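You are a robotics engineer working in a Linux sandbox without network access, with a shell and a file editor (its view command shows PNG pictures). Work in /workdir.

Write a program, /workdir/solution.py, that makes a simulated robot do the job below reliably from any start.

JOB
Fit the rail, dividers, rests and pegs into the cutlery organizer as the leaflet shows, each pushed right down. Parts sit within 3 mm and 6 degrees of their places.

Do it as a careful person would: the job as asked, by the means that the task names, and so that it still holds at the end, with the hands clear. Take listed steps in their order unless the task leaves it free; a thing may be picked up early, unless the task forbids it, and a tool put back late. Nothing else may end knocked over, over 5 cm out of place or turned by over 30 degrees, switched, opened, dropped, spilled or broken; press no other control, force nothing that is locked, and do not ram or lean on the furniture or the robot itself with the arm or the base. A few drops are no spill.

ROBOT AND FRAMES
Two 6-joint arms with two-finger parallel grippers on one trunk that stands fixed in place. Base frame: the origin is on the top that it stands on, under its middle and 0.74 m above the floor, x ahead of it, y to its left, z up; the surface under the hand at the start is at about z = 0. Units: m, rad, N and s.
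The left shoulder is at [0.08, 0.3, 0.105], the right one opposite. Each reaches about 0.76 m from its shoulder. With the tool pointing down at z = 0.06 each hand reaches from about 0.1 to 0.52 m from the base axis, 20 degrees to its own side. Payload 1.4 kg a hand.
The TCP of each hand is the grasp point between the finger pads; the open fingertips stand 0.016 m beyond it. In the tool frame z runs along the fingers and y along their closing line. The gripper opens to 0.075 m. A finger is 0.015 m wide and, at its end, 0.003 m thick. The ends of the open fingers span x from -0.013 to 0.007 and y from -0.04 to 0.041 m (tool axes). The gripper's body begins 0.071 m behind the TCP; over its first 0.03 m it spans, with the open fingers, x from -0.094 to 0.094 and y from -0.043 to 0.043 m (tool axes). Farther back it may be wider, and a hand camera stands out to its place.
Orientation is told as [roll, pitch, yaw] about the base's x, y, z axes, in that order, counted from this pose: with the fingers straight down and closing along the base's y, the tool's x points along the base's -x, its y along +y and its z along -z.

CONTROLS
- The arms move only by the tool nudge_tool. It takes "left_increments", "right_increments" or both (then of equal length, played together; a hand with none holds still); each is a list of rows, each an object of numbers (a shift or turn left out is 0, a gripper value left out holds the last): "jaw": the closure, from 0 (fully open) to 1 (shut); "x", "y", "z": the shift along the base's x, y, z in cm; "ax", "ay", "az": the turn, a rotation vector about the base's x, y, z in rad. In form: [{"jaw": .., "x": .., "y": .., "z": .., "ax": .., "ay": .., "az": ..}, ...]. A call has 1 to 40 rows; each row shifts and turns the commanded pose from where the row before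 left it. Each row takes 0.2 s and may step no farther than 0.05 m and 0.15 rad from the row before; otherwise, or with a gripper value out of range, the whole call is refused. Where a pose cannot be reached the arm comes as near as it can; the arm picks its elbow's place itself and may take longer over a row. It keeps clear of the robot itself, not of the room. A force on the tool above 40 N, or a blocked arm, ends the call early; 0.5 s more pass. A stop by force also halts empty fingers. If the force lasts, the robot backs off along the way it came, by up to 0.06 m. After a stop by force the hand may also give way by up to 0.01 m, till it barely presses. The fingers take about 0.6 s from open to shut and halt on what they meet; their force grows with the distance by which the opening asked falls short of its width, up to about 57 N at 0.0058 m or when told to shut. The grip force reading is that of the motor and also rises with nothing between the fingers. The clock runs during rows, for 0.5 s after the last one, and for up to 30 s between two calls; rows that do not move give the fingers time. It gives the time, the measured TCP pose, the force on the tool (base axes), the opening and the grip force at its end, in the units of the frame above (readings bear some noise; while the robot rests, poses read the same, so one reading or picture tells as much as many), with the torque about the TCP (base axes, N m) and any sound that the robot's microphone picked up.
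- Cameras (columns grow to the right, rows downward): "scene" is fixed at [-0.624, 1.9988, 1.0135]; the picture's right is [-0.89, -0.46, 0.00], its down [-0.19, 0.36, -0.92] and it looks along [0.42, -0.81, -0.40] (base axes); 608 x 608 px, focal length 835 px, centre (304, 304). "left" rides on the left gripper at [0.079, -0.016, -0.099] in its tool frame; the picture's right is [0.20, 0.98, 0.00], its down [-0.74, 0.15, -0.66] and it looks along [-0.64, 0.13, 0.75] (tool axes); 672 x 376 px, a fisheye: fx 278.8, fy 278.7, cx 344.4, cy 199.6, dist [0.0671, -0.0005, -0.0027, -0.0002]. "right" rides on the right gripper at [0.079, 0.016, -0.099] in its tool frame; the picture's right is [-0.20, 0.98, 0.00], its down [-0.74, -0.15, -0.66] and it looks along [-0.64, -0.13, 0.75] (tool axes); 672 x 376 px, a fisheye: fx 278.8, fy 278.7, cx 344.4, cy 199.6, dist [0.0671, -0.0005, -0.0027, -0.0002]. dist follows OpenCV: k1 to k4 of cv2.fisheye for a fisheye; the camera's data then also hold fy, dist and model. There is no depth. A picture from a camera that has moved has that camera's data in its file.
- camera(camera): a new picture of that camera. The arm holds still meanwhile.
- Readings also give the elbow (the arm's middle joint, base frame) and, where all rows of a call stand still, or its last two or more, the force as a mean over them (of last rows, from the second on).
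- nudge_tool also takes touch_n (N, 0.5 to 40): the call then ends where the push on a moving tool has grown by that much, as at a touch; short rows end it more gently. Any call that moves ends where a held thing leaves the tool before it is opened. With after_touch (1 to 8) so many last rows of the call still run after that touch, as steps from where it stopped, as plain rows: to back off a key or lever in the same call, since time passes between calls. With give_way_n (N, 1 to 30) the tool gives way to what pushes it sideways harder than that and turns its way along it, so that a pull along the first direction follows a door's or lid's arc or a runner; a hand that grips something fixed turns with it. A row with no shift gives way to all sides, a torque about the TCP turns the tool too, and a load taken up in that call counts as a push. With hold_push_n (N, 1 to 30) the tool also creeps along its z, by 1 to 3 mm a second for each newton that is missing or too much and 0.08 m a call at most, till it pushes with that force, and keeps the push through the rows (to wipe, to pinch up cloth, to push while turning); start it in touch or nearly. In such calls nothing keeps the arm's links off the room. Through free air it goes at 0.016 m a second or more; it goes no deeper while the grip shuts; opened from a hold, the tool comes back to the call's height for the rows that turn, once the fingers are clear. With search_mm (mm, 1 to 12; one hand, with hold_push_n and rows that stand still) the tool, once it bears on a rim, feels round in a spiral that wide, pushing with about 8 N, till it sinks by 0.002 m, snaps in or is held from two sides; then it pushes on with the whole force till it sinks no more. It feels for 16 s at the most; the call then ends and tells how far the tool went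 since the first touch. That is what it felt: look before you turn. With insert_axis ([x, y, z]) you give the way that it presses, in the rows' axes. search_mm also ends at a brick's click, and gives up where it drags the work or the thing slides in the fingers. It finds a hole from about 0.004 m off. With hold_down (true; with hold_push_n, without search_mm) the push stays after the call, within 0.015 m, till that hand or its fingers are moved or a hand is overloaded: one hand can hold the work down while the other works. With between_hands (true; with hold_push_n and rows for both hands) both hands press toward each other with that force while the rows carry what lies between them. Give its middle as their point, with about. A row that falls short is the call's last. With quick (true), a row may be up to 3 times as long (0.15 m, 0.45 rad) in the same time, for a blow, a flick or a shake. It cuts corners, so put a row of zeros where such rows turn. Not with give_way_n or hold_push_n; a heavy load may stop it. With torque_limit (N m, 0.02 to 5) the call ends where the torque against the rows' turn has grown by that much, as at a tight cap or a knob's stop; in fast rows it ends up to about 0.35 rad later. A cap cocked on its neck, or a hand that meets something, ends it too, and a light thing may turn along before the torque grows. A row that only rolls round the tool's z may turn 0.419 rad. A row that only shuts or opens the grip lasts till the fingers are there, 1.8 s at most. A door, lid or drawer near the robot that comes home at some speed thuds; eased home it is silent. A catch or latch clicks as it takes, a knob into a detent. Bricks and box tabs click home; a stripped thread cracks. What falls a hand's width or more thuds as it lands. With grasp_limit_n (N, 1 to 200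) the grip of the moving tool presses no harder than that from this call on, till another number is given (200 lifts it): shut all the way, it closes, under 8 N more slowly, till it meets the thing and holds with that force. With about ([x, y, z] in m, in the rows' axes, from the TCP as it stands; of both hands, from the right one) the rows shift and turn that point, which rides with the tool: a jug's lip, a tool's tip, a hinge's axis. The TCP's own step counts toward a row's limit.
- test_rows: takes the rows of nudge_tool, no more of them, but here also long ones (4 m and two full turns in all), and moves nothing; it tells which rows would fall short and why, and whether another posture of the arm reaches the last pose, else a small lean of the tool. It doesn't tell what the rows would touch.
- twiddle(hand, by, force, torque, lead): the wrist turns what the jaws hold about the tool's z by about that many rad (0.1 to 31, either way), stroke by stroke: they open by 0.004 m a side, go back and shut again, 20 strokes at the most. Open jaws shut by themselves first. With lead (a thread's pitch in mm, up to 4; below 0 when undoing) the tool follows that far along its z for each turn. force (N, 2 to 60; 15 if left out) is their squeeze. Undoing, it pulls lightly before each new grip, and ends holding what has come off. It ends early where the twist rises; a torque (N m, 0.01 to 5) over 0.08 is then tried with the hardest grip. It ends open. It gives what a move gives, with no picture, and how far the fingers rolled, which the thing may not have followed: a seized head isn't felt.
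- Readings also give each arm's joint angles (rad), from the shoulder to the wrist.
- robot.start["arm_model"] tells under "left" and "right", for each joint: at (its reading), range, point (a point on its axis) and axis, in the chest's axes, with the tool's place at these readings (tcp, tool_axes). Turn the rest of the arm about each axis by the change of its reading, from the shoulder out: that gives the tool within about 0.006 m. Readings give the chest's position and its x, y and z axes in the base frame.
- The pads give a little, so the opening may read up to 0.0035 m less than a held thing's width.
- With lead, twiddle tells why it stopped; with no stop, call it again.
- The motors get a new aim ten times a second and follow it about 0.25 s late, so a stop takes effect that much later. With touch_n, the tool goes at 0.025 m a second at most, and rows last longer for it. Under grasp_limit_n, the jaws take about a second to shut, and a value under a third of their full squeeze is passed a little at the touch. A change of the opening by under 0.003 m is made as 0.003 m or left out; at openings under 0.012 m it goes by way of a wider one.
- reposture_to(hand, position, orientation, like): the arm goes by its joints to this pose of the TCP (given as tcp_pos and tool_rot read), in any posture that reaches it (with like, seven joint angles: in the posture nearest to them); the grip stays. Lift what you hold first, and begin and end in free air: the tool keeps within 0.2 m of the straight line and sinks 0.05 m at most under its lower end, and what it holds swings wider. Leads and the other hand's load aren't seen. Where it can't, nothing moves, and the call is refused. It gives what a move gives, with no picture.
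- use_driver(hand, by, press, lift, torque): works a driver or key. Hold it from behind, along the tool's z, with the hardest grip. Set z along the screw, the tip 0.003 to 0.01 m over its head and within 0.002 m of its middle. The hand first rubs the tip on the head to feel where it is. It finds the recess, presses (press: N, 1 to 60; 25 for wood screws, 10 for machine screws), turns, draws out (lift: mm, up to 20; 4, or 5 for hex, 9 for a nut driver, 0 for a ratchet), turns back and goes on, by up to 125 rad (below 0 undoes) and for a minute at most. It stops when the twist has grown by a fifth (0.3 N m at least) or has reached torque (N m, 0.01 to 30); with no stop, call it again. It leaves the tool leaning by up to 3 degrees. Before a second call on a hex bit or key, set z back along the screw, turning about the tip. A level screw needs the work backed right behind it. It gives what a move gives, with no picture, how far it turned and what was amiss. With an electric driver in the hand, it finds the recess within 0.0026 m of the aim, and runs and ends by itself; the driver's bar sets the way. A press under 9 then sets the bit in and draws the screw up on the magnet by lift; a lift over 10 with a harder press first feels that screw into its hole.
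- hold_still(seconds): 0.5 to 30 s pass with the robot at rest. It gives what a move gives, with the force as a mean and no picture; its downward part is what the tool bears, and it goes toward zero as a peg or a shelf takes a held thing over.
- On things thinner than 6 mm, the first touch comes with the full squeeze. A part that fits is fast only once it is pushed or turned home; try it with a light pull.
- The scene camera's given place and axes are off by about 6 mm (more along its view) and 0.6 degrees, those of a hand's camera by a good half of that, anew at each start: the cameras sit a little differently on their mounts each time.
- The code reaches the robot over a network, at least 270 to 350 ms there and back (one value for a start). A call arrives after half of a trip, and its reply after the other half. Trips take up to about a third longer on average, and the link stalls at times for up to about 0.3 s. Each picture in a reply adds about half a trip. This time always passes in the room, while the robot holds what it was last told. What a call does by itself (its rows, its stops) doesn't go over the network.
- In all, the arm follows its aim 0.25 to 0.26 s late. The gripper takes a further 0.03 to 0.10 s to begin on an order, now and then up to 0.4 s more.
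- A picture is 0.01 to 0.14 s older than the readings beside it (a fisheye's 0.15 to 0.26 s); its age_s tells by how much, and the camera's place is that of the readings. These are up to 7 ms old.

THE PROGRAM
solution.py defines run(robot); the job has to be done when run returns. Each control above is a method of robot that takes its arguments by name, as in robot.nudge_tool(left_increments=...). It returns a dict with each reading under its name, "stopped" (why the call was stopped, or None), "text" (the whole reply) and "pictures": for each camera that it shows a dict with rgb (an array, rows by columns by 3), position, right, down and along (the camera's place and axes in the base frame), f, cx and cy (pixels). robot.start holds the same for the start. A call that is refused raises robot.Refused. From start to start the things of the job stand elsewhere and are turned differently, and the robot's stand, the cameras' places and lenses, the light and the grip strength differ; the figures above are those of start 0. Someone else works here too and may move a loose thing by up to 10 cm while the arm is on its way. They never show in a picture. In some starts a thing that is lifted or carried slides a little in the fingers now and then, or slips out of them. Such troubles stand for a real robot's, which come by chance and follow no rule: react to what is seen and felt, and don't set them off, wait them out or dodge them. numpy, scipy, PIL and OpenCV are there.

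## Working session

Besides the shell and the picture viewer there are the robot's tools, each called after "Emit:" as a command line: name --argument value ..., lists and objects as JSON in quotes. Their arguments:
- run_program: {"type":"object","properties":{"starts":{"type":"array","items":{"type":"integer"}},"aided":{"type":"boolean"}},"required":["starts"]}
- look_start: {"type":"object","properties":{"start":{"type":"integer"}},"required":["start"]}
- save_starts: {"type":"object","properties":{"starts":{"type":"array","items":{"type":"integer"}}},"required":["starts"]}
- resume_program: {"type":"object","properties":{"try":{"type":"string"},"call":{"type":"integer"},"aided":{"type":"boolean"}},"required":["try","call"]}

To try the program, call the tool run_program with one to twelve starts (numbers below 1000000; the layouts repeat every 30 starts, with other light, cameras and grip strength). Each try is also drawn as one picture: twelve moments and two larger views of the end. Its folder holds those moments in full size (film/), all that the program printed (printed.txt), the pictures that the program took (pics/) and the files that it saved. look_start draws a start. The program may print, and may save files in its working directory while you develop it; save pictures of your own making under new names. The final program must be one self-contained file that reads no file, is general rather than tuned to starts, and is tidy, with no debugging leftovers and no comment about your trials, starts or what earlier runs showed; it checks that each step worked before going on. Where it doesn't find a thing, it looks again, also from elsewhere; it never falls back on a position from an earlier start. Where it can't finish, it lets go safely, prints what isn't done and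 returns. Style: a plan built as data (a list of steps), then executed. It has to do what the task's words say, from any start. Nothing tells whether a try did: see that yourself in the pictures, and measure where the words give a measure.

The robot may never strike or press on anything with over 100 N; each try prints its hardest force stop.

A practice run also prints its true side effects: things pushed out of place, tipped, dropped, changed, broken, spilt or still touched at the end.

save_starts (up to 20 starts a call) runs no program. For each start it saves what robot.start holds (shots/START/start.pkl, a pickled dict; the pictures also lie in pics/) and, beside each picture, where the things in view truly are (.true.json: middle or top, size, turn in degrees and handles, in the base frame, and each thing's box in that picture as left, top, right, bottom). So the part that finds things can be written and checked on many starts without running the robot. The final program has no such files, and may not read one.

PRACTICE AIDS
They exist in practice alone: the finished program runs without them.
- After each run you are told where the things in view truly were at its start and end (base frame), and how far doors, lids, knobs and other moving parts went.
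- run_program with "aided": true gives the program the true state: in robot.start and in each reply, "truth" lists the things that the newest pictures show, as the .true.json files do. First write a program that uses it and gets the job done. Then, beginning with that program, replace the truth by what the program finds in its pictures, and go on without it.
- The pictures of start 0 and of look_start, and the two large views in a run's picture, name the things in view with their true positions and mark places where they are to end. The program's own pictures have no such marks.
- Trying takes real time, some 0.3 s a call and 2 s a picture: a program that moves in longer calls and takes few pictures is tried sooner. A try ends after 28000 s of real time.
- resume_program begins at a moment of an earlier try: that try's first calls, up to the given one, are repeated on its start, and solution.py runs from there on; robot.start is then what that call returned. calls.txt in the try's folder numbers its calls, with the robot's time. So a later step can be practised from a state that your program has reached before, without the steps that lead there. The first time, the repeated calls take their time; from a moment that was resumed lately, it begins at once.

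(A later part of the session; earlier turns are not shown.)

Emit:
run_program --starts '[57,1,65,66,68,69,70,71,72,73,74,75]' --aided true

```text
start 57: the program ran to its end; ended at 1984 s after 718 calls; force stops 0; side effects: none; picture: runs/029_start57/film.png
truly, at the start (base frame, m): cutlery organizer middle [0.33, 0.261, 0.03], turned -92.0 degrees; cross rail middle [0.36, 0.63, 0.028], turned 0.0 degrees; long divider middle [0.305, 0.59, 0.028], turned 0.0 degrees; long divider middle [0.305, 0.55, 0.028], turned 0.0 degrees; long divider middle [0.305, 0.51, 0.028], turned 0.0 degrees; short divider middle [0.393, -0.035, 0.028], turned 0.0 degrees; short divider middle [0.393, -0.105, 0.028], turned 0.0 degrees; dish peg middle [0.26, -0.015, 0.043], turned -90.0 degrees; dish peg middle [0.26, -0.07, 0.043], turned -90.0 degrees; dish peg middle [0.26, -0.125, 0.043], turned -90.0 degrees; dish peg middle [0.315, -0.015, 0.043], turned -90.0 degrees; dish peg middle [0.315, -0.07, 0.043], turned -90.0 degrees; dish peg middle [0.315, -0.125, 0.043], turned -90.0 degrees; cutlery rest middle [0.142, 0.051, 0.02], turned -125.0 degrees; cutlery rest middle [0.13, -0.09, 0.009], turned 110.0 degrees; cutlery rest middle [0.0, -0.103, 0.02], turned 136.0 degrees
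truly, at the end (base frame, m): cutlery organizer middle [0.33, 0.261, 0.03], turned -92.0 degrees; cross rail middle [0.392, 0.258, 0.037], turned -92.0 degrees; long divider middle [0.331, 0.267, 0.037], turned -2.0 degrees; long divider middle [0.333, 0.325, 0.037], turned -2.0 degrees; long divider middle [0.335, 0.383, 0.037], turned -2.0 degrees; short divider middle [0.416, 0.201, 0.037], turned -3.0 degrees; short divider middle [0.414, 0.14, 0.037], turned -2.0 degrees; dish peg middle [0.363, 0.193, 0.043], turned -2.0 degrees; dish peg middle [0.32, 0.239, 0.043], turned -91.0 degrees; dish peg middle [0.277, 0.24, 0.043], turned -92.0 degrees; dish peg middle [0.361, 0.149, 0.043], turned -2.0 degrees; dish peg middle [0.316, 0.107, 0.043], turned -106.0 degrees; dish peg middle [0.271, 0.109, 0.043], turned -47.0 degrees; cutlery rest middle [0.346, 0.413, 0.025], turned 87.0 degrees; cutlery rest middle [0.342, 0.295, 0.025], turned 87.0 degrees; cutlery rest middle [0.343, 0.353, 0.025], turned -92.0 degrees
All parts are fitted.
JUDGE OK [1.3 1. ]
cpu 105 pictures 172 troubles 4 jams 1

start 1: the program ran to its end; ended at 1868 s after 695 calls; force stops 0; side effects: none; picture: runs/029_start1/film.png
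truly, at the start (base frame, m): cutlery organizer middle [0.33, 0.299, 0.03], turned 91.0 degrees; cross rail middle [0.36, 0.68, 0.028], turned 0.0 degrees; long divider middle [0.305, 0.64, 0.028], turned 0.0 degrees; long divider middle [0.305, 0.6, 0.028], turned 0.0 degrees; long divider middle [0.305, 0.56, 0.028], turned 0.0 degrees; short divider middle [0.393, 0.015, 0.028], turned 0.0 degrees; short divider middle [0.393, -0.055, 0.028], turned 0.0 degrees; dish peg middle [0.26, 0.035, 0.043], turned -90.0 degrees; dish peg middle [0.26, -0.02, 0.043], turned -90.0 degrees; dish peg middle [0.26, -0.075, 0.043], turned -90.0 degrees; dish peg middle [0.315, 0.035, 0.043], turned -90.0 degrees; dish peg middle [0.315, -0.02, 0.043], turned -90.0 degrees; dish peg middle [0.315, -0.075, 0.043], turned -90.0 degrees; cutlery rest middle [0.14, 0.182, 0.02], turned 13.0 degrees; cutlery rest middle [0.112, 0.054, 0.02], turned -101.0 degrees; cutlery rest middle [0.049, -0.12, 0.02], turned 75.0 degrees
truly, at the end (base frame, m): cutlery organizer middle [0.33, 0.299, 0.03], turned 91.0 degrees; cross rail middle [0.268, 0.297, 0.037], turned 91.0 degrees; long divider middle [0.333, 0.177, 0.037], turned -178.0 degrees; long divider middle [0.332, 0.235, 0.037], turned -179.0 degrees; long divider middle [0.33, 0.293, 0.037], turned -178.0 degrees; short divider middle [0.24, 0.415, 0.037], turned -179.0 degrees; short divider middle [0.241, 0.352, 0.037], turned -178.0 degrees; dish peg middle [0.292, 0.409, 0.043], turned 2.0 degrees; dish peg middle [0.338, 0.321, 0.043], turned 77.0 degrees; dish peg middle [0.382, 0.322, 0.043], turned 77.0 degrees; dish peg middle [0.293, 0.364, 0.043], turned -59.0 degrees; dish peg middle [0.335, 0.453, 0.043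], turned 92.0 degrees; dish peg middle [0.378, 0.454, 0.043], turned 60.0 degrees; cutlery rest middle [0.323, 0.206, 0.025], turned -89.0 degrees; cutlery rest middle [0.323, 0.146, 0.025], turned -89.0 degrees; cutlery rest middle [0.321, 0.264, 0.025], turned 91.0 degrees
All parts are fitted.
JUDGE OK [1.8 1. ]
cpu 81 pictures 170 troubles 1 jams 4

start 65: the program ran to its end; ended at 1539 s after 591 calls; force stops 0; side effects: none; picture: runs/029_start65/film.png
truly, at the start (base frame, m): cutlery organizer middle [0.333, -0.186, 0.03], turned -92.0 degrees; cross rail middle [0.36, 0.18, 0.028], turned 0.0 degrees; long divider middle [0.305, 0.14, 0.028], turned 0.0 degrees; long divider middle [0.305, 0.1, 0.028], turned 0.0 degrees; long divider middle [0.305, 0.06, 0.028], turned 0.0 degrees; short divider middle [0.393, -0.485, 0.028], turned 0.0 degrees; short divider middle [0.393, -0.555, 0.028], turned 0.0 degrees; dish peg middle [0.26, -0.465, 0.043], turned -90.0 degrees; dish peg middle [0.26, -0.52, 0.043], turned -90.0 degrees; dish peg middle [0.26, -0.575, 0.043], turned -90.0 degrees; dish peg middle [0.315, -0.465, 0.043], turned -90.0 degrees; dish peg middle [0.315, -0.52, 0.043], turned -90.0 degrees; dish peg middle [0.315, -0.575, 0.043], turned -90.0 degrees; cutlery rest middle [0.14, -0.436, 0.009], turned 87.0 degrees; cutlery rest middle [0.037, -0.468, 0.02], turned 150.0 degrees; cutlery rest middle [0.058, -0.542, 0.02], turned -48.0 degrees
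truly, at the end (base frame, m): cutlery organizer middle [0.333, -0.186, 0.03], turned -92.0 degrees; cross rail middle [0.394, -0.188, 0.037], turned -92.0 degrees; long divider middle [0.333, -0.18, 0.037], turned -2.0 degrees; long divider middle [0.335, -0.122, 0.037], turned -2.0 degrees; long divider middle [0.337, -0.064, 0.037], turned -2.0 degrees; short divider middle [0.418, -0.245, 0.037], turned -2.0 degrees; short divider middle [0.416, -0.307, 0.037], turned -2.0 degrees; dish peg middle [0.365, -0.298, 0.043], turned -1.0 degrees; dish peg middle [0.275, -0.339, 0.043], turned 13.0 degrees; dish peg middle [0.324, -0.208, 0.043], turned 73.0 degrees; dish peg middle [0.366, -0.254, 0.043], turned -62.0 degrees; dish peg middle [0.279, -0.207, 0.043], turned 29.0 degrees; dish peg middle [0.318, -0.34, 0.043], turned 42.0 degrees; cutlery rest middle [0.344, -0.151, 0.025], turned 88.0 degrees; cutlery rest middle [0.346, -0.094, 0.025], turned -92.0 degrees; cutlery rest middle [0.348, -0.034, 0.025], turned 88.0 degrees
All parts are fitted.
JUDGE OK [1.1 0. ]
cpu 77 pictures 149 troubles 1 jams 0

start 66: the program ran to its end; ended at 1769 s after 671 calls; force stops 0; side effects: none; picture: runs/029_start66/film.png
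truly, at the start (base frame, m): cutlery organizer middle [0.331, 0.26, 0.03], turned -91.0 degrees; cross rail middle [0.36, 0.63, 0.028], turned 0.0 degrees; long divider middle [0.307, 0.589, 0.028], turned 0.0 degrees; long divider middle [0.305, 0.55, 0.028], turned 0.0 degrees; long divider middle [0.305, 0.51, 0.028], turned 0.0 degrees; short divider middle [0.393, -0.035, 0.028], turned 0.0 degrees; short divider middle [0.393, -0.105, 0.028], turned 0.0 degrees; dish peg middle [0.26, -0.015, 0.043], turned -90.0 degrees; dish peg middle [0.26, -0.07, 0.043], turned -90.0 degrees; dish peg middle [0.26, -0.125, 0.043], turned -90.0 degrees; dish peg middle [0.315, -0.015, 0.043], turned -90.0 degrees; dish peg middle [0.315, -0.07, 0.043], turned -90.0 degrees; dish peg middle [0.315, -0.125, 0.043], turned -90.0 degrees; cutlery rest middle [0.095, -0.087, 0.02], turned 114.0 degrees; cutlery rest middle [0.139, -0.198, 0.02], turned -149.0 degrees; leaflet middle [0.605, 0.236, 0.133], turned -91.0 degrees
truly, at the end (base frame, m): cutlery organizer middle [0.331, 0.26, 0.03], turned -91.0 degrees; cross rail middle [0.393, 0.259, 0.037], turned -91.0 degrees; long divider middle [0.331, 0.266, 0.037], turned -1.0 degrees; long divider middle [0.332, 0.324, 0.037], turned -1.0 degrees; long divider middle [0.333, 0.382, 0.037], turned -1.0 degrees; short divider middle [0.418, 0.202, 0.037], turned -1.0 degrees; short divider middle [0.417, 0.141, 0.037], turned -1.0 degrees; dish peg middle [0.366, 0.192, 0.043], turned -1.0 degrees; dish peg middle [0.322, 0.238, 0.043], turned -90.0 degrees; dish peg middle [0.278, 0.238, 0.043], turned -90.0 degrees; dish peg middle [0.365, 0.149, 0.043], turned 0.0 degrees; dish peg middle [0.32, 0.105, 0.043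], turned -105.0 degrees; dish peg middle [0.276, 0.107, 0.043], turned -47.0 degrees; cutlery rest middle [0.344, 0.413, 0.025], turned -91.0 degrees; cutlery rest middle [0.343, 0.353, 0.025], turned -91.0 degrees; cutlery rest middle [0.342, 0.295, 0.025], turned -91.0 degrees
All parts are fitted.
JUDGE OK [1.1 0. ]
cpu 69 pictures 155 troubles 0 jams 2

start 68: the program ran to its end; ended at 1510 s after 577 calls; force stops 0; side effects: none; picture: runs/029_start68/film.png
truly, at the start (base frame, m): cutlery organizer middle [0.281, 0.112, 0.03], turned -99.0 degrees; cross rail middle [0.36, 0.48, 0.028], turned 0.0 degrees; long divider middle [0.305, 0.44, 0.028], turned 0.0 degrees; long divider middle [0.305, 0.4, 0.028], turned 0.0 degrees; long divider middle [0.305, 0.36, 0.028], turned 0.0 degrees; short divider middle [0.393, -0.185, 0.028], turned 0.0 degrees; short divider middle [0.393, -0.255, 0.028], turned 0.0 degrees; dish peg middle [0.26, -0.165, 0.043], turned -90.0 degrees; dish peg middle [0.26, -0.22, 0.043], turned -90.0 degrees; dish peg middle [0.26, -0.275, 0.043], turned -90.0 degrees; dish peg middle [0.315, -0.165, 0.043], turned -90.0 degrees; dish peg middle [0.315, -0.22, 0.043], turned -90.0 degrees; dish peg middle [0.315, -0.275, 0.043], turned -90.0 degrees; cutlery rest middle [0.12, -0.149, 0.02], turned -106.0 degrees; cutlery rest middle [0.2, -0.22, 0.025], turned -90.0 degrees; cutlery rest middle [0.299, -0.36, 0.02], turned -143.0 degrees
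truly, at the end (base frame, m): cutlery organizer middle [0.281, 0.112, 0.03], turned -99.0 degrees; cross rail middle [0.342, 0.102, 0.037], turned -99.0 degrees; long divider middle [0.3, 0.232, 0.037], turned -9.0 degrees; long divider middle [0.291, 0.176, 0.037], turned -9.0 degrees; long divider middle [0.282, 0.118, 0.037], turned -9.0 degrees; short divider middle [0.349, -0.018, 0.037], turned -9.0 degrees; short divider middle [0.359, 0.044, 0.037], turned -9.0 degrees; dish peg middle [0.225, 0.098, 0.043], turned -69.0 degrees; dish peg middle [0.205, -0.032, 0.043], turned -8.0 degrees; dish peg middle [0.269, 0.092, 0.043], turned -24.0 degrees; dish peg middle [0.306, 0.041, 0.043], turned -98.0 degrees; cutlery rest middle [0.305, 0.202, 0.025], turned -98.0 degrees; cutlery rest middle [0.314, 0.261, 0.025], turned -99.0 degrees; cutlery rest middle [0.296, 0.145, 0.025], turned -99.0 degrees
All parts are fitted.
JUDGE OK [1.1 1. ]
cpu 61 pictures 134 troubles 0 jams 1

start 69: the program ran to its end; ended at 1664 s after 634 calls; force stops 0; side effects: none; picture: runs/029_start69/film.png
truly, at the start (base frame, m): cutlery organizer middle [0.279, 0.29, 0.03], turned -95.0 degrees; cross rail middle [0.36, 0.68, 0.028], turned 0.0 degrees; long divider middle [0.305, 0.64, 0.028], turned 0.0 degrees; long divider middle [0.305, 0.6, 0.028], turned 0.0 degrees; long divider middle [0.305, 0.56, 0.028], turned 0.0 degrees; short divider middle [0.393, 0.015, 0.028], turned 0.0 degrees; short divider middle [0.393, -0.055, 0.028], turned 0.0 degrees; dish peg middle [0.26, 0.035, 0.043], turned -90.0 degrees; dish peg middle [0.26, -0.02, 0.043], turned -90.0 degrees; dish peg middle [0.26, -0.075, 0.043], turned -90.0 degrees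; dish peg middle [0.315, 0.035, 0.043], turned -90.0 degrees; dish peg middle [0.315, -0.02, 0.043], turned -90.0 degrees; dish peg middle [0.315, -0.075, 0.043], turned -90.0 degrees; cutlery rest middle [0.2, 0.04, 0.025], turned -90.0 degrees; cutlery rest middle [0.093, -0.027, 0.02], turned 159.0 degrees; cutlery rest middle [0.202, -0.169, 0.02], turned -28.0 degrees
truly, at the end (base frame, m): cutlery organizer middle [0.279, 0.29, 0.03], turned -95.0 degrees; cross rail middle [0.341, 0.285, 0.037], turned -94.0 degrees; long divider middle [0.279, 0.296, 0.037], turned -5.0 degrees; long divider middle [0.284, 0.355, 0.037], turned -5.0 degrees; long divider middle [0.289, 0.412, 0.037], turned -5.0 degrees; short divider middle [0.361, 0.228, 0.037], turned -5.0 degrees; short divider middle [0.357, 0.166, 0.037], turned -4.0 degrees; dish peg middle [0.309, 0.221, 0.043], turned -4.0 degrees; dish peg middle [0.268, 0.269, 0.043], turned -93.0 degrees; dish peg middle [0.224, 0.272, 0.043], turned -79.0 degrees; dish peg middle [0.305, 0.178, 0.043], turned -4.0 degrees; dish peg middle [0.258, 0.137, 0.043], turned -94.0 degrees; dish peg middle [0.214, 0.14, 0.043], turned -127.0 degrees; cutlery rest middle [0.3, 0.442, 0.025], turned 85.0 degrees; cutlery rest middle [0.292, 0.324, 0.025], turned -95.0 degrees; cutlery rest middle [0.296, 0.382, 0.025], turned 85.0 degrees
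All parts are fitted.
JUDGE OK [2.4 1. ]
cpu 70 pictures 150 troubles 0 jams 3

start 70: the program ran to its end; ended at 1933 s after 694 calls; force stops 0; side effects: none; picture: runs/029_start70/film.png
truly, at the start (base frame, m): cutlery organizer middle [0.309, 0.089, 0.03], turned 76.0 degrees; cross rail middle [0.36, 0.48, 0.028], turned 0.0 degrees; long divider middle [0.305, 0.44, 0.028], turned 0.0 degrees; long divider middle [0.305, 0.4, 0.028], turned 0.0 degrees; long divider middle [0.305, 0.36, 0.028], turned 0.0 degrees; short divider middle [0.393, -0.185, 0.028], turned 0.0 degrees; short divider middle [0.393, -0.255, 0.028], turned 0.0 degrees; dish peg middle [0.26, -0.165, 0.043], turned -90.0 degrees; dish peg middle [0.26, -0.22, 0.043], turned -90.0 degrees; dish peg middle [0.26, -0.275, 0.043], turned -90.0 degrees; dish peg middle [0.315, -0.165, 0.043], turned -90.0 degrees; dish peg middle [0.315, -0.22, 0.043], turned -90.0 degrees; dish peg middle [0.315, -0.275, 0.043], turned -90.0 degrees; cutlery rest middle [0.013, -0.12, 0.02], turned 58.0 degrees; cutlery rest middle [0.2, -0.22, 0.025], turned -90.0 degrees; cutlery rest middle [0.273, -0.368, 0.02], turned 46.0 degrees
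truly, at the end (base frame, m): cutlery organizer middle [0.309, 0.089, 0.03], turned 76.0 degrees; cross rail middle [0.249, 0.105, 0.037], turned 76.0 degrees; long divider middle [0.279, -0.03, 0.037], turned 166.0 degrees; long divider middle [0.293, 0.027, 0.037], turned 166.0 degrees; long divider middle [0.307, 0.083, 0.037], turned 166.0 degrees; short divider middle [0.238, 0.166, 0.037], turned 166.0 degrees; short divider middle [0.253, 0.225, 0.037], turned 166.0 degrees; dish peg middle [0.291, 0.162, 0.043], turned -15.0 degrees; dish peg middle [0.356, 0.236, 0.043], turned -104.0 degrees; dish peg middle [0.399, 0.226, 0.043], turned -103.0 degrees; dish peg middle [0.303, 0.205, 0.043], turned -61.0 degrees; dish peg middle [0.366, 0.098, 0.043], turned -61.0 degrees; dish peg middle [0.323, 0.109, 0.043], turned -44.0 degrees; cutlery rest middle [0.291, 0.058, 0.025], turned 75.0 degrees; cutlery rest middle [0.261, -0.056, 0.025], turned -105.0 degrees; cutlery rest middle [0.277, 0.002, 0.025], turned 75.0 degrees
All parts are fitted.
JUDGE OK [1.7 1. ]
cpu 74 pictures 161 troubles 0 jams 0

start 71: the program ran to its end; ended at 1799 s after 675 calls; force stops 0; side effects: none; picture: runs/029_start71/film.png
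truly, at the start (base frame, m): cutlery organizer middle [0.275, 0.243, 0.03], turned -91.0 degrees; cross rail middle [0.31, 0.63, 0.028], turned 0.0 degrees; long divider middle [0.255, 0.59, 0.028], turned 0.0 degrees; long divider middle [0.255, 0.55, 0.028], turned 0.0 degrees; long divider middle [0.255, 0.51, 0.028], turned 0.0 degrees; short divider middle [0.343, -0.035, 0.028], turned 0.0 degrees; short divider middle [0.343, -0.105, 0.028], turned 0.0 degrees; dish peg middle [0.21, -0.015, 0.043], turned -90.0 degrees; dish peg middle [0.21, -0.07, 0.043], turned -90.0 degrees; dish peg middle [0.21, -0.125, 0.043], turned -90.0 degrees; dish peg middle [0.265, -0.015, 0.043], turned -90.0 degrees; dish peg middle [0.265, -0.07, 0.043], turned -90.0 degrees; dish peg middle [0.265, -0.125, 0.043], turned -90.0 degrees; cutlery rest middle [-0.033, 0.113, 0.02], turned 119.0 degrees; cutlery rest middle [0.097, -0.018, 0.009], turned -97.0 degrees; leaflet middle [0.55, 0.29, 0.133], turned -89.0 degrees
truly, at the end (base frame, m): cutlery organizer middle [0.275, 0.243, 0.03], turned -91.0 degrees; cross rail middle [0.337, 0.241, 0.037], turned -91.0 degrees; long divider middle [0.275, 0.248, 0.037], turned -1.0 degrees; long divider middle [0.276, 0.307, 0.037], turned -1.0 degrees; long divider middle [0.278, 0.365, 0.037], turned -1.0 degrees; short divider middle [0.361, 0.184, 0.037], turned -1.0 degrees; short divider middle [0.359, 0.123, 0.037], turned -1.0 degrees; dish peg middle [0.31, 0.175, 0.043], turned -1.0 degrees; dish peg middle [0.266, 0.22, 0.043], turned -90.0 degrees; dish peg middle [0.223, 0.221, 0.043], turned -90.0 degrees; dish peg middle [0.308, 0.131, 0.043], turned -1.0 degrees; dish peg middle [0.264, 0.089, 0.043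], turned -60.0 degrees; dish peg middle [0.22, 0.089, 0.043], turned -47.0 degrees; cutlery rest middle [0.288, 0.395, 0.025], turned -92.0 degrees; cutlery rest middle [0.286, 0.277, 0.025], turned 89.0 degrees; cutlery rest middle [0.287, 0.335, 0.025], turned -91.0 degrees
All parts are fitted.
JUDGE OK [1.6 1. ]
cpu 80 pictures 161 troubles 1 jams 1

start 72: the program ran to its end; ended at 2089 s after 786 calls; force stops 0; side effects: none; picture: runs/029_start72/film.png
truly, at the start (base frame, m): cutlery organizer middle [0.316, 0.219, 0.03], turned -85.0 degrees; cross rail middle [0.36, 0.58, 0.028], turned 0.0 degrees; long divider middle [0.305, 0.54, 0.028], turned 0.0 degrees; long divider middle [0.305, 0.5, 0.028], turned 0.0 degrees; long divider middle [0.305, 0.46, 0.028], turned 0.0 degrees; short divider middle [0.393, -0.085, 0.028], turned 0.0 degrees; short divider middle [0.393, -0.155, 0.028], turned 0.0 degrees; dish peg middle [0.26, -0.065, 0.043], turned -90.0 degrees; dish peg middle [0.26, -0.12, 0.043], turned -90.0 degrees; dish peg middle [0.26, -0.175, 0.043], turned -90.0 degrees; dish peg middle [0.315, -0.065, 0.043], turned -90.0 degrees; dish peg middle [0.315, -0.12, 0.043], turned -90.0 degrees; dish peg middle [0.315, -0.175, 0.043], turned -90.0 degrees; cutlery rest middle [0.196, -0.004, 0.009], turned -20.0 degrees; cutlery rest middle [0.163, -0.103, 0.02], turned 83.0 degrees; cutlery rest middle [0.277, -0.266, 0.02], turned 160.0 degrees
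truly, at the end (base frame, m): cutlery organizer middle [0.316, 0.219, 0.03], turned -85.0 degrees; cross rail middle [0.379, 0.224, 0.037], turned -85.0 degrees; long divider middle [0.317, 0.225, 0.037], turned 5.0 degrees; long divider middle [0.312, 0.283, 0.037], turned 5.0 degrees; long divider middle [0.307, 0.341, 0.037], turned 5.0 degrees; short divider middle [0.409, 0.17, 0.037], turned 5.0 degrees; short divider middle [0.414, 0.108, 0.037], turned 5.0 degrees; dish peg middle [0.357, 0.156, 0.043], turned 5.0 degrees; dish peg middle [0.31, 0.196, 0.043], turned -100.0 degrees; dish peg middle [0.266, 0.192, 0.043], turned -85.0 degrees; dish peg middle [0.361, 0.111, 0.043], turned -9.0 degrees; dish peg middle [0.32, 0.065, 0.043], turned -70.0 degrees; dish peg middle [0.276, 0.061, 0.043], turned -27.0 degrees; cutlery rest middle [0.324, 0.255, 0.025], turned -86.0 degrees; cutlery rest middle [0.314, 0.372, 0.025], turned -86.0 degrees; cutlery rest middle [0.319, 0.312, 0.025], turned -85.0 degrees
All parts are fitted.
JUDGE OK [1.7 1. ]
cpu 96 pictures 182 troubles 2 jams 4

start 73: the program ran to its end; ended at 1799 s after 671 calls; force stops 0; side effects: none; picture: runs/029_start73/film.png
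truly, at the start (base frame, m): cutlery organizer middle [0.307, 0.194, 0.03], turned -85.0 degrees; cross rail middle [0.36, 0.58, 0.028], turned 0.0 degrees; long divider middle [0.305, 0.54, 0.028], turned 0.0 degrees; long divider middle [0.305, 0.5, 0.028], turned 0.0 degrees; long divider middle [0.305, 0.46, 0.028], turned 0.0 degrees; short divider middle [0.393, -0.085, 0.028], turned 0.0 degrees; short divider middle [0.393, -0.155, 0.028], turned 0.0 degrees; dish peg middle [0.26, -0.065, 0.043], turned -90.0 degrees; dish peg middle [0.26, -0.12, 0.043], turned -90.0 degrees; dish peg middle [0.26, -0.175, 0.043], turned -90.0 degrees; dish peg middle [0.315, -0.065, 0.043], turned -90.0 degrees; dish peg middle [0.315, -0.12, 0.043], turned -90.0 degrees; dish peg middle [0.315, -0.175, 0.043], turned -90.0 degrees; cutlery rest middle [0.071, 0.058, 0.02], turned -13.0 degrees; cutlery rest middle [0.2, -0.12, 0.025], turned -90.0 degrees; cutlery rest middle [0.244, -0.235, 0.02], turned -117.0 degrees
truly, at the end (base frame, m): cutlery organizer middle [0.307, 0.194, 0.03], turned -85.0 degrees; cross rail middle [0.369, 0.198, 0.037], turned -86.0 degrees; long divider middle [0.308, 0.199, 0.037], turned 5.0 degrees; long divider middle [0.303, 0.258, 0.037], turned 4.0 degrees; long divider middle [0.297, 0.315, 0.037], turned 5.0 degrees; short divider middle [0.404, 0.083, 0.037], turned 5.0 degrees; short divider middle [0.4, 0.145, 0.037], turned 5.0 degrees; dish peg middle [0.347, 0.13, 0.043], turned 5.0 degrees; dish peg middle [0.301, 0.171, 0.043], turned -99.0 degrees; dish peg middle [0.257, 0.167, 0.043], turned -101.0 degrees; dish peg middle [0.351, 0.086, 0.043], turned -10.0 degrees; dish peg middle [0.311, 0.039, 0.043],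 turned -54.0 degrees; dish peg middle [0.267, 0.036, 0.043], turned -26.0 degrees; cutlery rest middle [0.31, 0.287, 0.025], turned 95.0 degrees; cutlery rest middle [0.305, 0.346, 0.025], turned 94.0 degrees; cutlery rest middle [0.315, 0.229, 0.025], turned -85.0 degrees
All parts are fitted.
JUDGE OK [1.8 1. ]
cpu 71 pictures 159 troubles 0 jams 3

start 74: the program ran to its end; ended at 1498 s after 579 calls; force stops 0; side effects: none; picture: runs/029_start74/film.png
truly, at the start (base frame, m): cutlery organizer middle [0.271, -0.185, 0.03], turned -93.0 degrees; cross rail middle [0.36, 0.18, 0.028], turned 0.0 degrees; long divider middle [0.305, 0.14, 0.028], turned 0.0 degrees; long divider middle [0.305, 0.1, 0.028], turned 0.0 degrees; long divider middle [0.305, 0.06, 0.028], turned 0.0 degrees; short divider middle [0.393, -0.485, 0.028], turned 0.0 degrees; short divider middle [0.393, -0.555, 0.028], turned 0.0 degrees; dish peg middle [0.26, -0.465, 0.043], turned -90.0 degrees; dish peg middle [0.26, -0.52, 0.043], turned -90.0 degrees; dish peg middle [0.26, -0.575, 0.043], turned -90.0 degrees; dish peg middle [0.315, -0.465, 0.043], turned -90.0 degrees; dish peg middle [0.315, -0.52, 0.043], turned -90.0 degrees; dish peg middle [0.315, -0.575, 0.043], turned -90.0 degrees; cutlery rest middle [0.068, -0.422, 0.02], turned 7.0 degrees; cutlery rest middle [0.052, -0.565, 0.02], turned 105.0 degrees; cutlery rest middle [0.269, -0.667, 0.02], turned -124.0 degrees
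truly, at the end (base frame, m): cutlery organizer middle [0.271, -0.185, 0.03], turned -93.0 degrees; cross rail middle [0.333, -0.189, 0.037], turned -94.0 degrees; long divider middle [0.279, -0.064, 0.037], turned -3.0 degrees; long divider middle [0.272, -0.179, 0.037], turned -3.0 degrees; long divider middle [0.275, -0.121, 0.037], turned -3.0 degrees; short divider middle [0.355, -0.246, 0.037], turned -3.0 degrees; short divider middle [0.351, -0.308, 0.037], turned -4.0 degrees; dish peg middle [0.253, -0.339, 0.043], turned -18.0 degrees; dish peg middle [0.302, -0.254, 0.043], turned -64.0 degrees; dish peg middle [0.21, -0.336, 0.043], turned 11.0 degrees; dish peg middle [0.217, -0.205, 0.043], turned 54.0 degrees
All parts are fitted.
JUDGE OK [1.8 1. ]
cpu 64 pictures 140 troubles 0 jams 0

start 75: the program ran to its end; ended at 1785 s after 659 calls; force stops 0; side effects: none; picture: runs/029_start75/film.png
truly, at the start (base frame, m): cutlery organizer middle [0.315, 0.315, 0.03], turned 97.0 degrees; cross rail middle [0.36, 0.68, 0.028], turned 0.0 degrees; long divider middle [0.305, 0.64, 0.028], turned 0.0 degrees; long divider middle [0.305, 0.6, 0.028], turned 0.0 degrees; long divider middle [0.305, 0.56, 0.028], turned 0.0 degrees; short divider middle [0.393, 0.015, 0.028], turned 0.0 degrees; short divider middle [0.393, -0.055, 0.028], turned 0.0 degrees; dish peg middle [0.26, 0.035, 0.043], turned -90.0 degrees; dish peg middle [0.26, -0.02, 0.043], turned -90.0 degrees; dish peg middle [0.26, -0.075, 0.043], turned -90.0 degrees; dish peg middle [0.315, 0.035, 0.043], turned -90.0 degrees; dish peg middle [0.315, -0.02, 0.043], turned -90.0 degrees; dish peg middle [0.315, -0.075, 0.043], turned -90.0 degrees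; cutlery rest middle [0.031, 0.112, 0.02], turned 151.0 degrees; cutlery rest middle [0.2, -0.02, 0.025], turned -90.0 degrees; cutlery rest middle [0.093, -0.016, 0.02], turned -5.0 degrees
truly, at the end (base frame, m): cutlery organizer middle [0.315, 0.315, 0.03], turned 97.0 degrees; cross rail middle [0.255, 0.308, 0.037], turned 97.0 degrees; long divider middle [0.332, 0.194, 0.037], turned -173.0 degrees; long divider middle [0.324, 0.252, 0.037], turned -173.0 degrees; long divider middle [0.316, 0.31, 0.037], turned -173.0 degrees; short divider middle [0.215, 0.422, 0.037], turned -172.0 degrees; short divider middle [0.222, 0.36, 0.037], turned -173.0 degrees; dish peg middle [0.266, 0.42, 0.043], turned 7.0 degrees; dish peg middle [0.321, 0.339, 0.043], turned 82.0 degrees; dish peg middle [0.365, 0.344, 0.043], turned 83.0 degrees; dish peg middle [0.272, 0.377, 0.043], turned -54.0 degrees; dish peg middle [0.304, 0.47, 0.043], turned 97.0 degrees; dish peg middle [0.347, 0.476, 0.043], turned 67.0 degrees; cutlery rest middle [0.318, 0.222, 0.025], turned 97.0 degrees; cutlery rest middle [0.326, 0.163, 0.025], turned -83.0 degrees; cutlery rest middle [0.31, 0.28, 0.025], turned 98.0 degrees
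All parts are fitted.
JUDGE OK [2.4 1. ]
cpu 66 pictures 155 troubles 0 jams 5
```

```bash
cd /workdir && cp -r src src_029 && for s in 57 1 65 71 72; do echo "-- $s"; grep -E "TROUBLE|STOP|FEEL|examine ->|\] find |find_load" runs/029_start$s/trace.txt | grep -v "examine -> True None\|examine -> True board" | cut -c1-210; done; grep -c FEEL runs/029*/trace.txt; grep -h "examine -> False" runs/029*/trace.txt | wc -l
```

```text
-- 57
[18 t76 p8] find rest
[25 t102 p11] find rest
[31 t126 p13] find rest
[33 t133 p14] examine -> False None [  195.5   -66.6 -1000. ] tilt 0
[369 t1007 p82] STOP/SOUND None ["right hand out of reach, approached as far as the arm can: row 12 (row 12: the arm would meet the robot's body; short by 0.004 m and 0.035 rad)", "right joints allow a turn abo
[369 t1007 p82] TROUBLE in pick the right arm was stopped: out of reach
[370 t1016 p82] STOP/SOUND None ["right hand out of reach, approached as far as the arm can: row 22 (row 22: the arm can't take that pose from this posture; short by 0.003 m and 0.017 rad)", "right joints allow
[370 t1016 p82] TROUBLE in pick the right arm was stopped: out of reach
[440 t1216 p98] STOP/SOUND None ["right hand out of reach, approached as far as the arm can: row 2 (row 2: the arm would meet the robot's body; short by 0.011 m and 0.035 rad)", "right joints allow a turn about
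[440 t1216 p98] TROUBLE in pick the right arm was stopped: out of reach
[449 t1255 p101] STOP/SOUND stopped in row 28 (right hand): the held thing left the tool; the commanded pose is now the measured one ["right joints allow a turn about the tool's z of: [0.175, -4.189]", 'stopped
[449 t1255 p101] TROUBLE in put the right arm was stopped: stopped in row 28 (right hand): the held thing left the tool; the commanded pose is now the measured one
[451 t1259 p101] find rest
[456 t1274 p103] examine -> False None [  204.6  -124.4 -1000. ] tilt 0
[458 t1277 p104] examine -> False None [  204.6  -124.4 -1000. ] tilt 0
-- 1
[23 t109 p9] find rest
[29 t124 p12] find rest
[33 t134 p14] find rest
[129 t402 p36] TROUBLE in insert the left arm is at the end of its reach
[129 t402 p36] TROUBLE in put the left arm is at the end of its reach
[189 t559 p50] find_load 
[374 t1039 p90] FEEL -1.8
-- 65
[19 t78 p8] find rest
[23 t87 p10] examine -> False None [  178.9  -514.9 -1000. ] tilt 0
[30 t108 p13] find rest
[34 t117 p15] find rest
[353 t907 p83] STOP/SOUND None ["right hand out of reach, approached as far as the arm can: row 8 (row 8: the arm would meet the robot's body; short by 0.005 m and 0.035 rad)", "right joints allow a turn about 
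[353 t907 p83] TROUBLE in pick the right arm was stopped: out of reach
-- 71
[18 t77 p8] find rest
[26 t110 p11] find rest
[30 t126 p13] find rest
[414 t1101 p93] STOP/SOUND None ["right hand out of reach, approached as far as the arm can: row 8 (row 8: the arm would meet the robot's body; short by 0.005 m and 0.035 rad)", "right joints allow a turn about
[414 t1101 p93] TROUBLE in pick the right arm was stopped: out of reach
-- 72
[19 t79 p8] find rest
[25 t96 p11] find rest
[29 t106 p13] find rest
[476 t1238 p106] TROUBLE in plan the rest can't be brought to its seat with any grip
[476 t1238 p106] find rest
[483 t1270 p109] TROUBLE in plan the rest can't be brought to its seat with any grip
[483 t1270 p109] find rest
[698 t1856 p162] FEEL -3.8
runs/029_start1/trace.txt:1
runs/029_start57/trace.txt:0
runs/029_start65/trace.txt:0
runs/029_start66/trace.txt:0
runs/029_start68/trace.txt:0
runs/029_start69/trace.txt:0
runs/029_start70/trace.txt:0
runs/029_start71/trace.txt:0
runs/029_start72/trace.txt:1
runs/029_start73/trace.txt:0
runs/029_start74/trace.txt:0
runs/029_start75/trace.txt:1
4
```

```bash
cd /workdir && grep -E "examine ->" runs/029_start72/trace.txt | cut -c1-150; grep -A60 "=== rest 3" runs/029_start72/trace.txt | grep -v "   fit " | cut -c1-170 | head -40;  grep -B14 -A12 "TROUBLE in insert" runs/029_start1/trace.txt | cut -c1-170; cd dev; COLS=3 python3 show.py 029_72 0.75 107 108 110
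```

```text
[25 t96 p11] examine -> True None [ 164.1 -102.7   10. ] tilt 0
[29 t106 p13] examine -> True None [193.4 -12.7   8.2] tilt 93
[35 t123 p16] examine -> True None [ 280.1 -264.9   10. ] tilt 0
[483 t1270 p109] examine -> True None [195.7 -10.9   8. ] tilt 92
[490 t1301 p112] examine -> True None [195.8 -11.6   9.6] tilt 89
[476 t1238 p106] fit =========== rest 3
[476 t1238 p106] plan 
[476 t1238 p106] TROUBLE in plan the rest can't be brought to its seat with any grip
[476 t1238 p106] back_off 
[476 t1238 p106] find rest
[476 t1238 p106] find_part rest [195.6 -11.5   8.1]
[478 t1251 p107] examine [202.   -0.8  20. ]
[483 t1270 p109] examine -> True None [195.7 -10.9   8. ] tilt 92
[483 t1270 p109] plan 
[483 t1270 p109] TROUBLE in plan the rest can't be brought to its seat with any grip
[483 t1270 p109] back_off 
[483 t1270 p109] find rest
[483 t1270 p109] find_part rest [195.7 -10.9   8. ]
[485 t1283 p110] examine [211.9  -3.5  20. ]
[490 t1301 p112] examine -> True None [195.8 -11.6   9.6] tilt 89
[490 t1301 p112] plan 
[490 t1301 p112] pick rest left cost 33.2 at [195.8 -11.6   9.6] tool [ 0. 10. 24.] tilt 1.57
[497 t1326 p115] pick done, slid [ 0.3 -1.4 -0.4 -0.3  0.2 -0.1] w45.4
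[497 t1326 p115] put 
[497 t1326 p115] destination None [160.  480.8   8.9]
[498 t1333 p115] insert None [160.  480.8   8.9]
[499 t1333 p116] watch [ 2.9 65.  -0.9  2.9 65.2 -0.5] F[0.2 0.5 1.5] w45.4
[502 t1344 p117] watch [-0.4  9.3  0.4 -0.4  9.4  0.5] F[-1.2 -2.4 -0.4] w45.4
[509 t1363 p117] thread gate 4 try [0. 0. 0.] read [ 0.3 -0.2  0.6  0.3 -0.1  0.7] F[ 0.6 -1.5 13.3] lag 2 met [0.5 0.6 0.5 0.5 0.6 0.6] [0, 1]
[513 t1369 p118] plan 
[513 t1369 p118] pick rest left cost 20.1 at [159.8 481.    8.9] tool [ 0. 10. 24.] tilt 0.90
[522 t1398 p121] pick done, slid [ 0.5 -0.5  0.6 -1.4  0.   0.4] w45.1
[522 t1398 p121] put 
[522 t1398 p121] destination board [203.4 -58.2  15.6]
[120 t372 p32] plan 
[120 t372 p32] pick long divider left cost 14.5 at [296.9 595.6   6. ] tool [-58.3   0.   35. ] tilt 0.10
[122 t382 p33]    fit rack 0.75 n847 c1 [-0.1  0.6  0.   0.2  0.   0.1]  
[122 t382 p33]    fit long divider 0.59 n254 c0 [ 0.   0.1 -0.1  0.1 -0.  -0. ]  
[125 t388 p34]    fit rack 0.73 n688 c2 [-0.1 -0.5 -0.6 -0.1  0.1  0.1]  
[125 t388 p34]    fit long divider 0.68 n84 c8 [-0.1 -0.2 -0.8  0.   0.2 -0.2]  
[127 t394 p35]    fit long divider 0.47 n139 c1 [-0.1  0.1 -0.2  0.   0.1  0. ]  
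[127 t394 p35] pick done, slid [ 0.  -0.7  0.2 -1.  -0.   2.4] w5.3
[127 t394 p35] put 
[127 t394 p35] destination organizer [325.  230.1  15.2]
[128 t402 p35] insert organizer [325.  230.1  15.2]
[129 t402 p36]    fit organizer 0.84 n900 c3 [-0.6  0.6  0.1  0.1 -0.1 -0.2]  
[129 t402 p36]    fit long divider 0.91 n141 c6 [-3.5  0.  -5.1  0.1  5.5 -0. ] WIDE 
[129 t402 p36] watch [-6.1 -1.8 72.6 -7.5  0.4 46.6] F[-0.1 -0.1 -0.2] w5.3
[129 t402 p36] TROUBLE in insert the left arm is at the end of its reach
[129 t402 p36] TROUBLE in put the left arm is at the end of its reach
[129 t402 p36] back_off 
[129 t402 p36] put 
[129 t402 p36] destination None [110.  508.7   0. ]
[130 t412 p36] insert None [110.  508.7   0. ]
[131 t412 p37]    fit long divider 0.97 n141 c2 [ 0.3 -0.   0.6 -0.  -0.6  0. ]  
[131 t412 p37] watch [-0.2  0.1 62.9 -0.3 -2.5 67.9] F[-0.9  0.5  0.4] w5.3
[133 t420 p38]    fit long divider 0.97 n142 c2 [ 0.1 -0.   0.5 -0.  -0.3  0. ]  
[133 t420 p38] watch [-0.1  0.1  8.1 -0.1  0.8  8. ] F[-2.   1.9  0. ] w5.3
[139 t436 p38] thread gate 4 try [0. 0. 0.] read [ 1.6  0.8 -1.7  1.6  0.3  0.6] F[-1.6  1.6  7.4] lag 9 met [-0.5  0.2 -0.2 -0.5  0.5 -0. ] [0, 1]
[143 t442 p39]    fit long divider 0.81 n257 c1 [1.  0.2 0.3 0.2 0.  0. ]  
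[143 t442 p39] plan 
182
```

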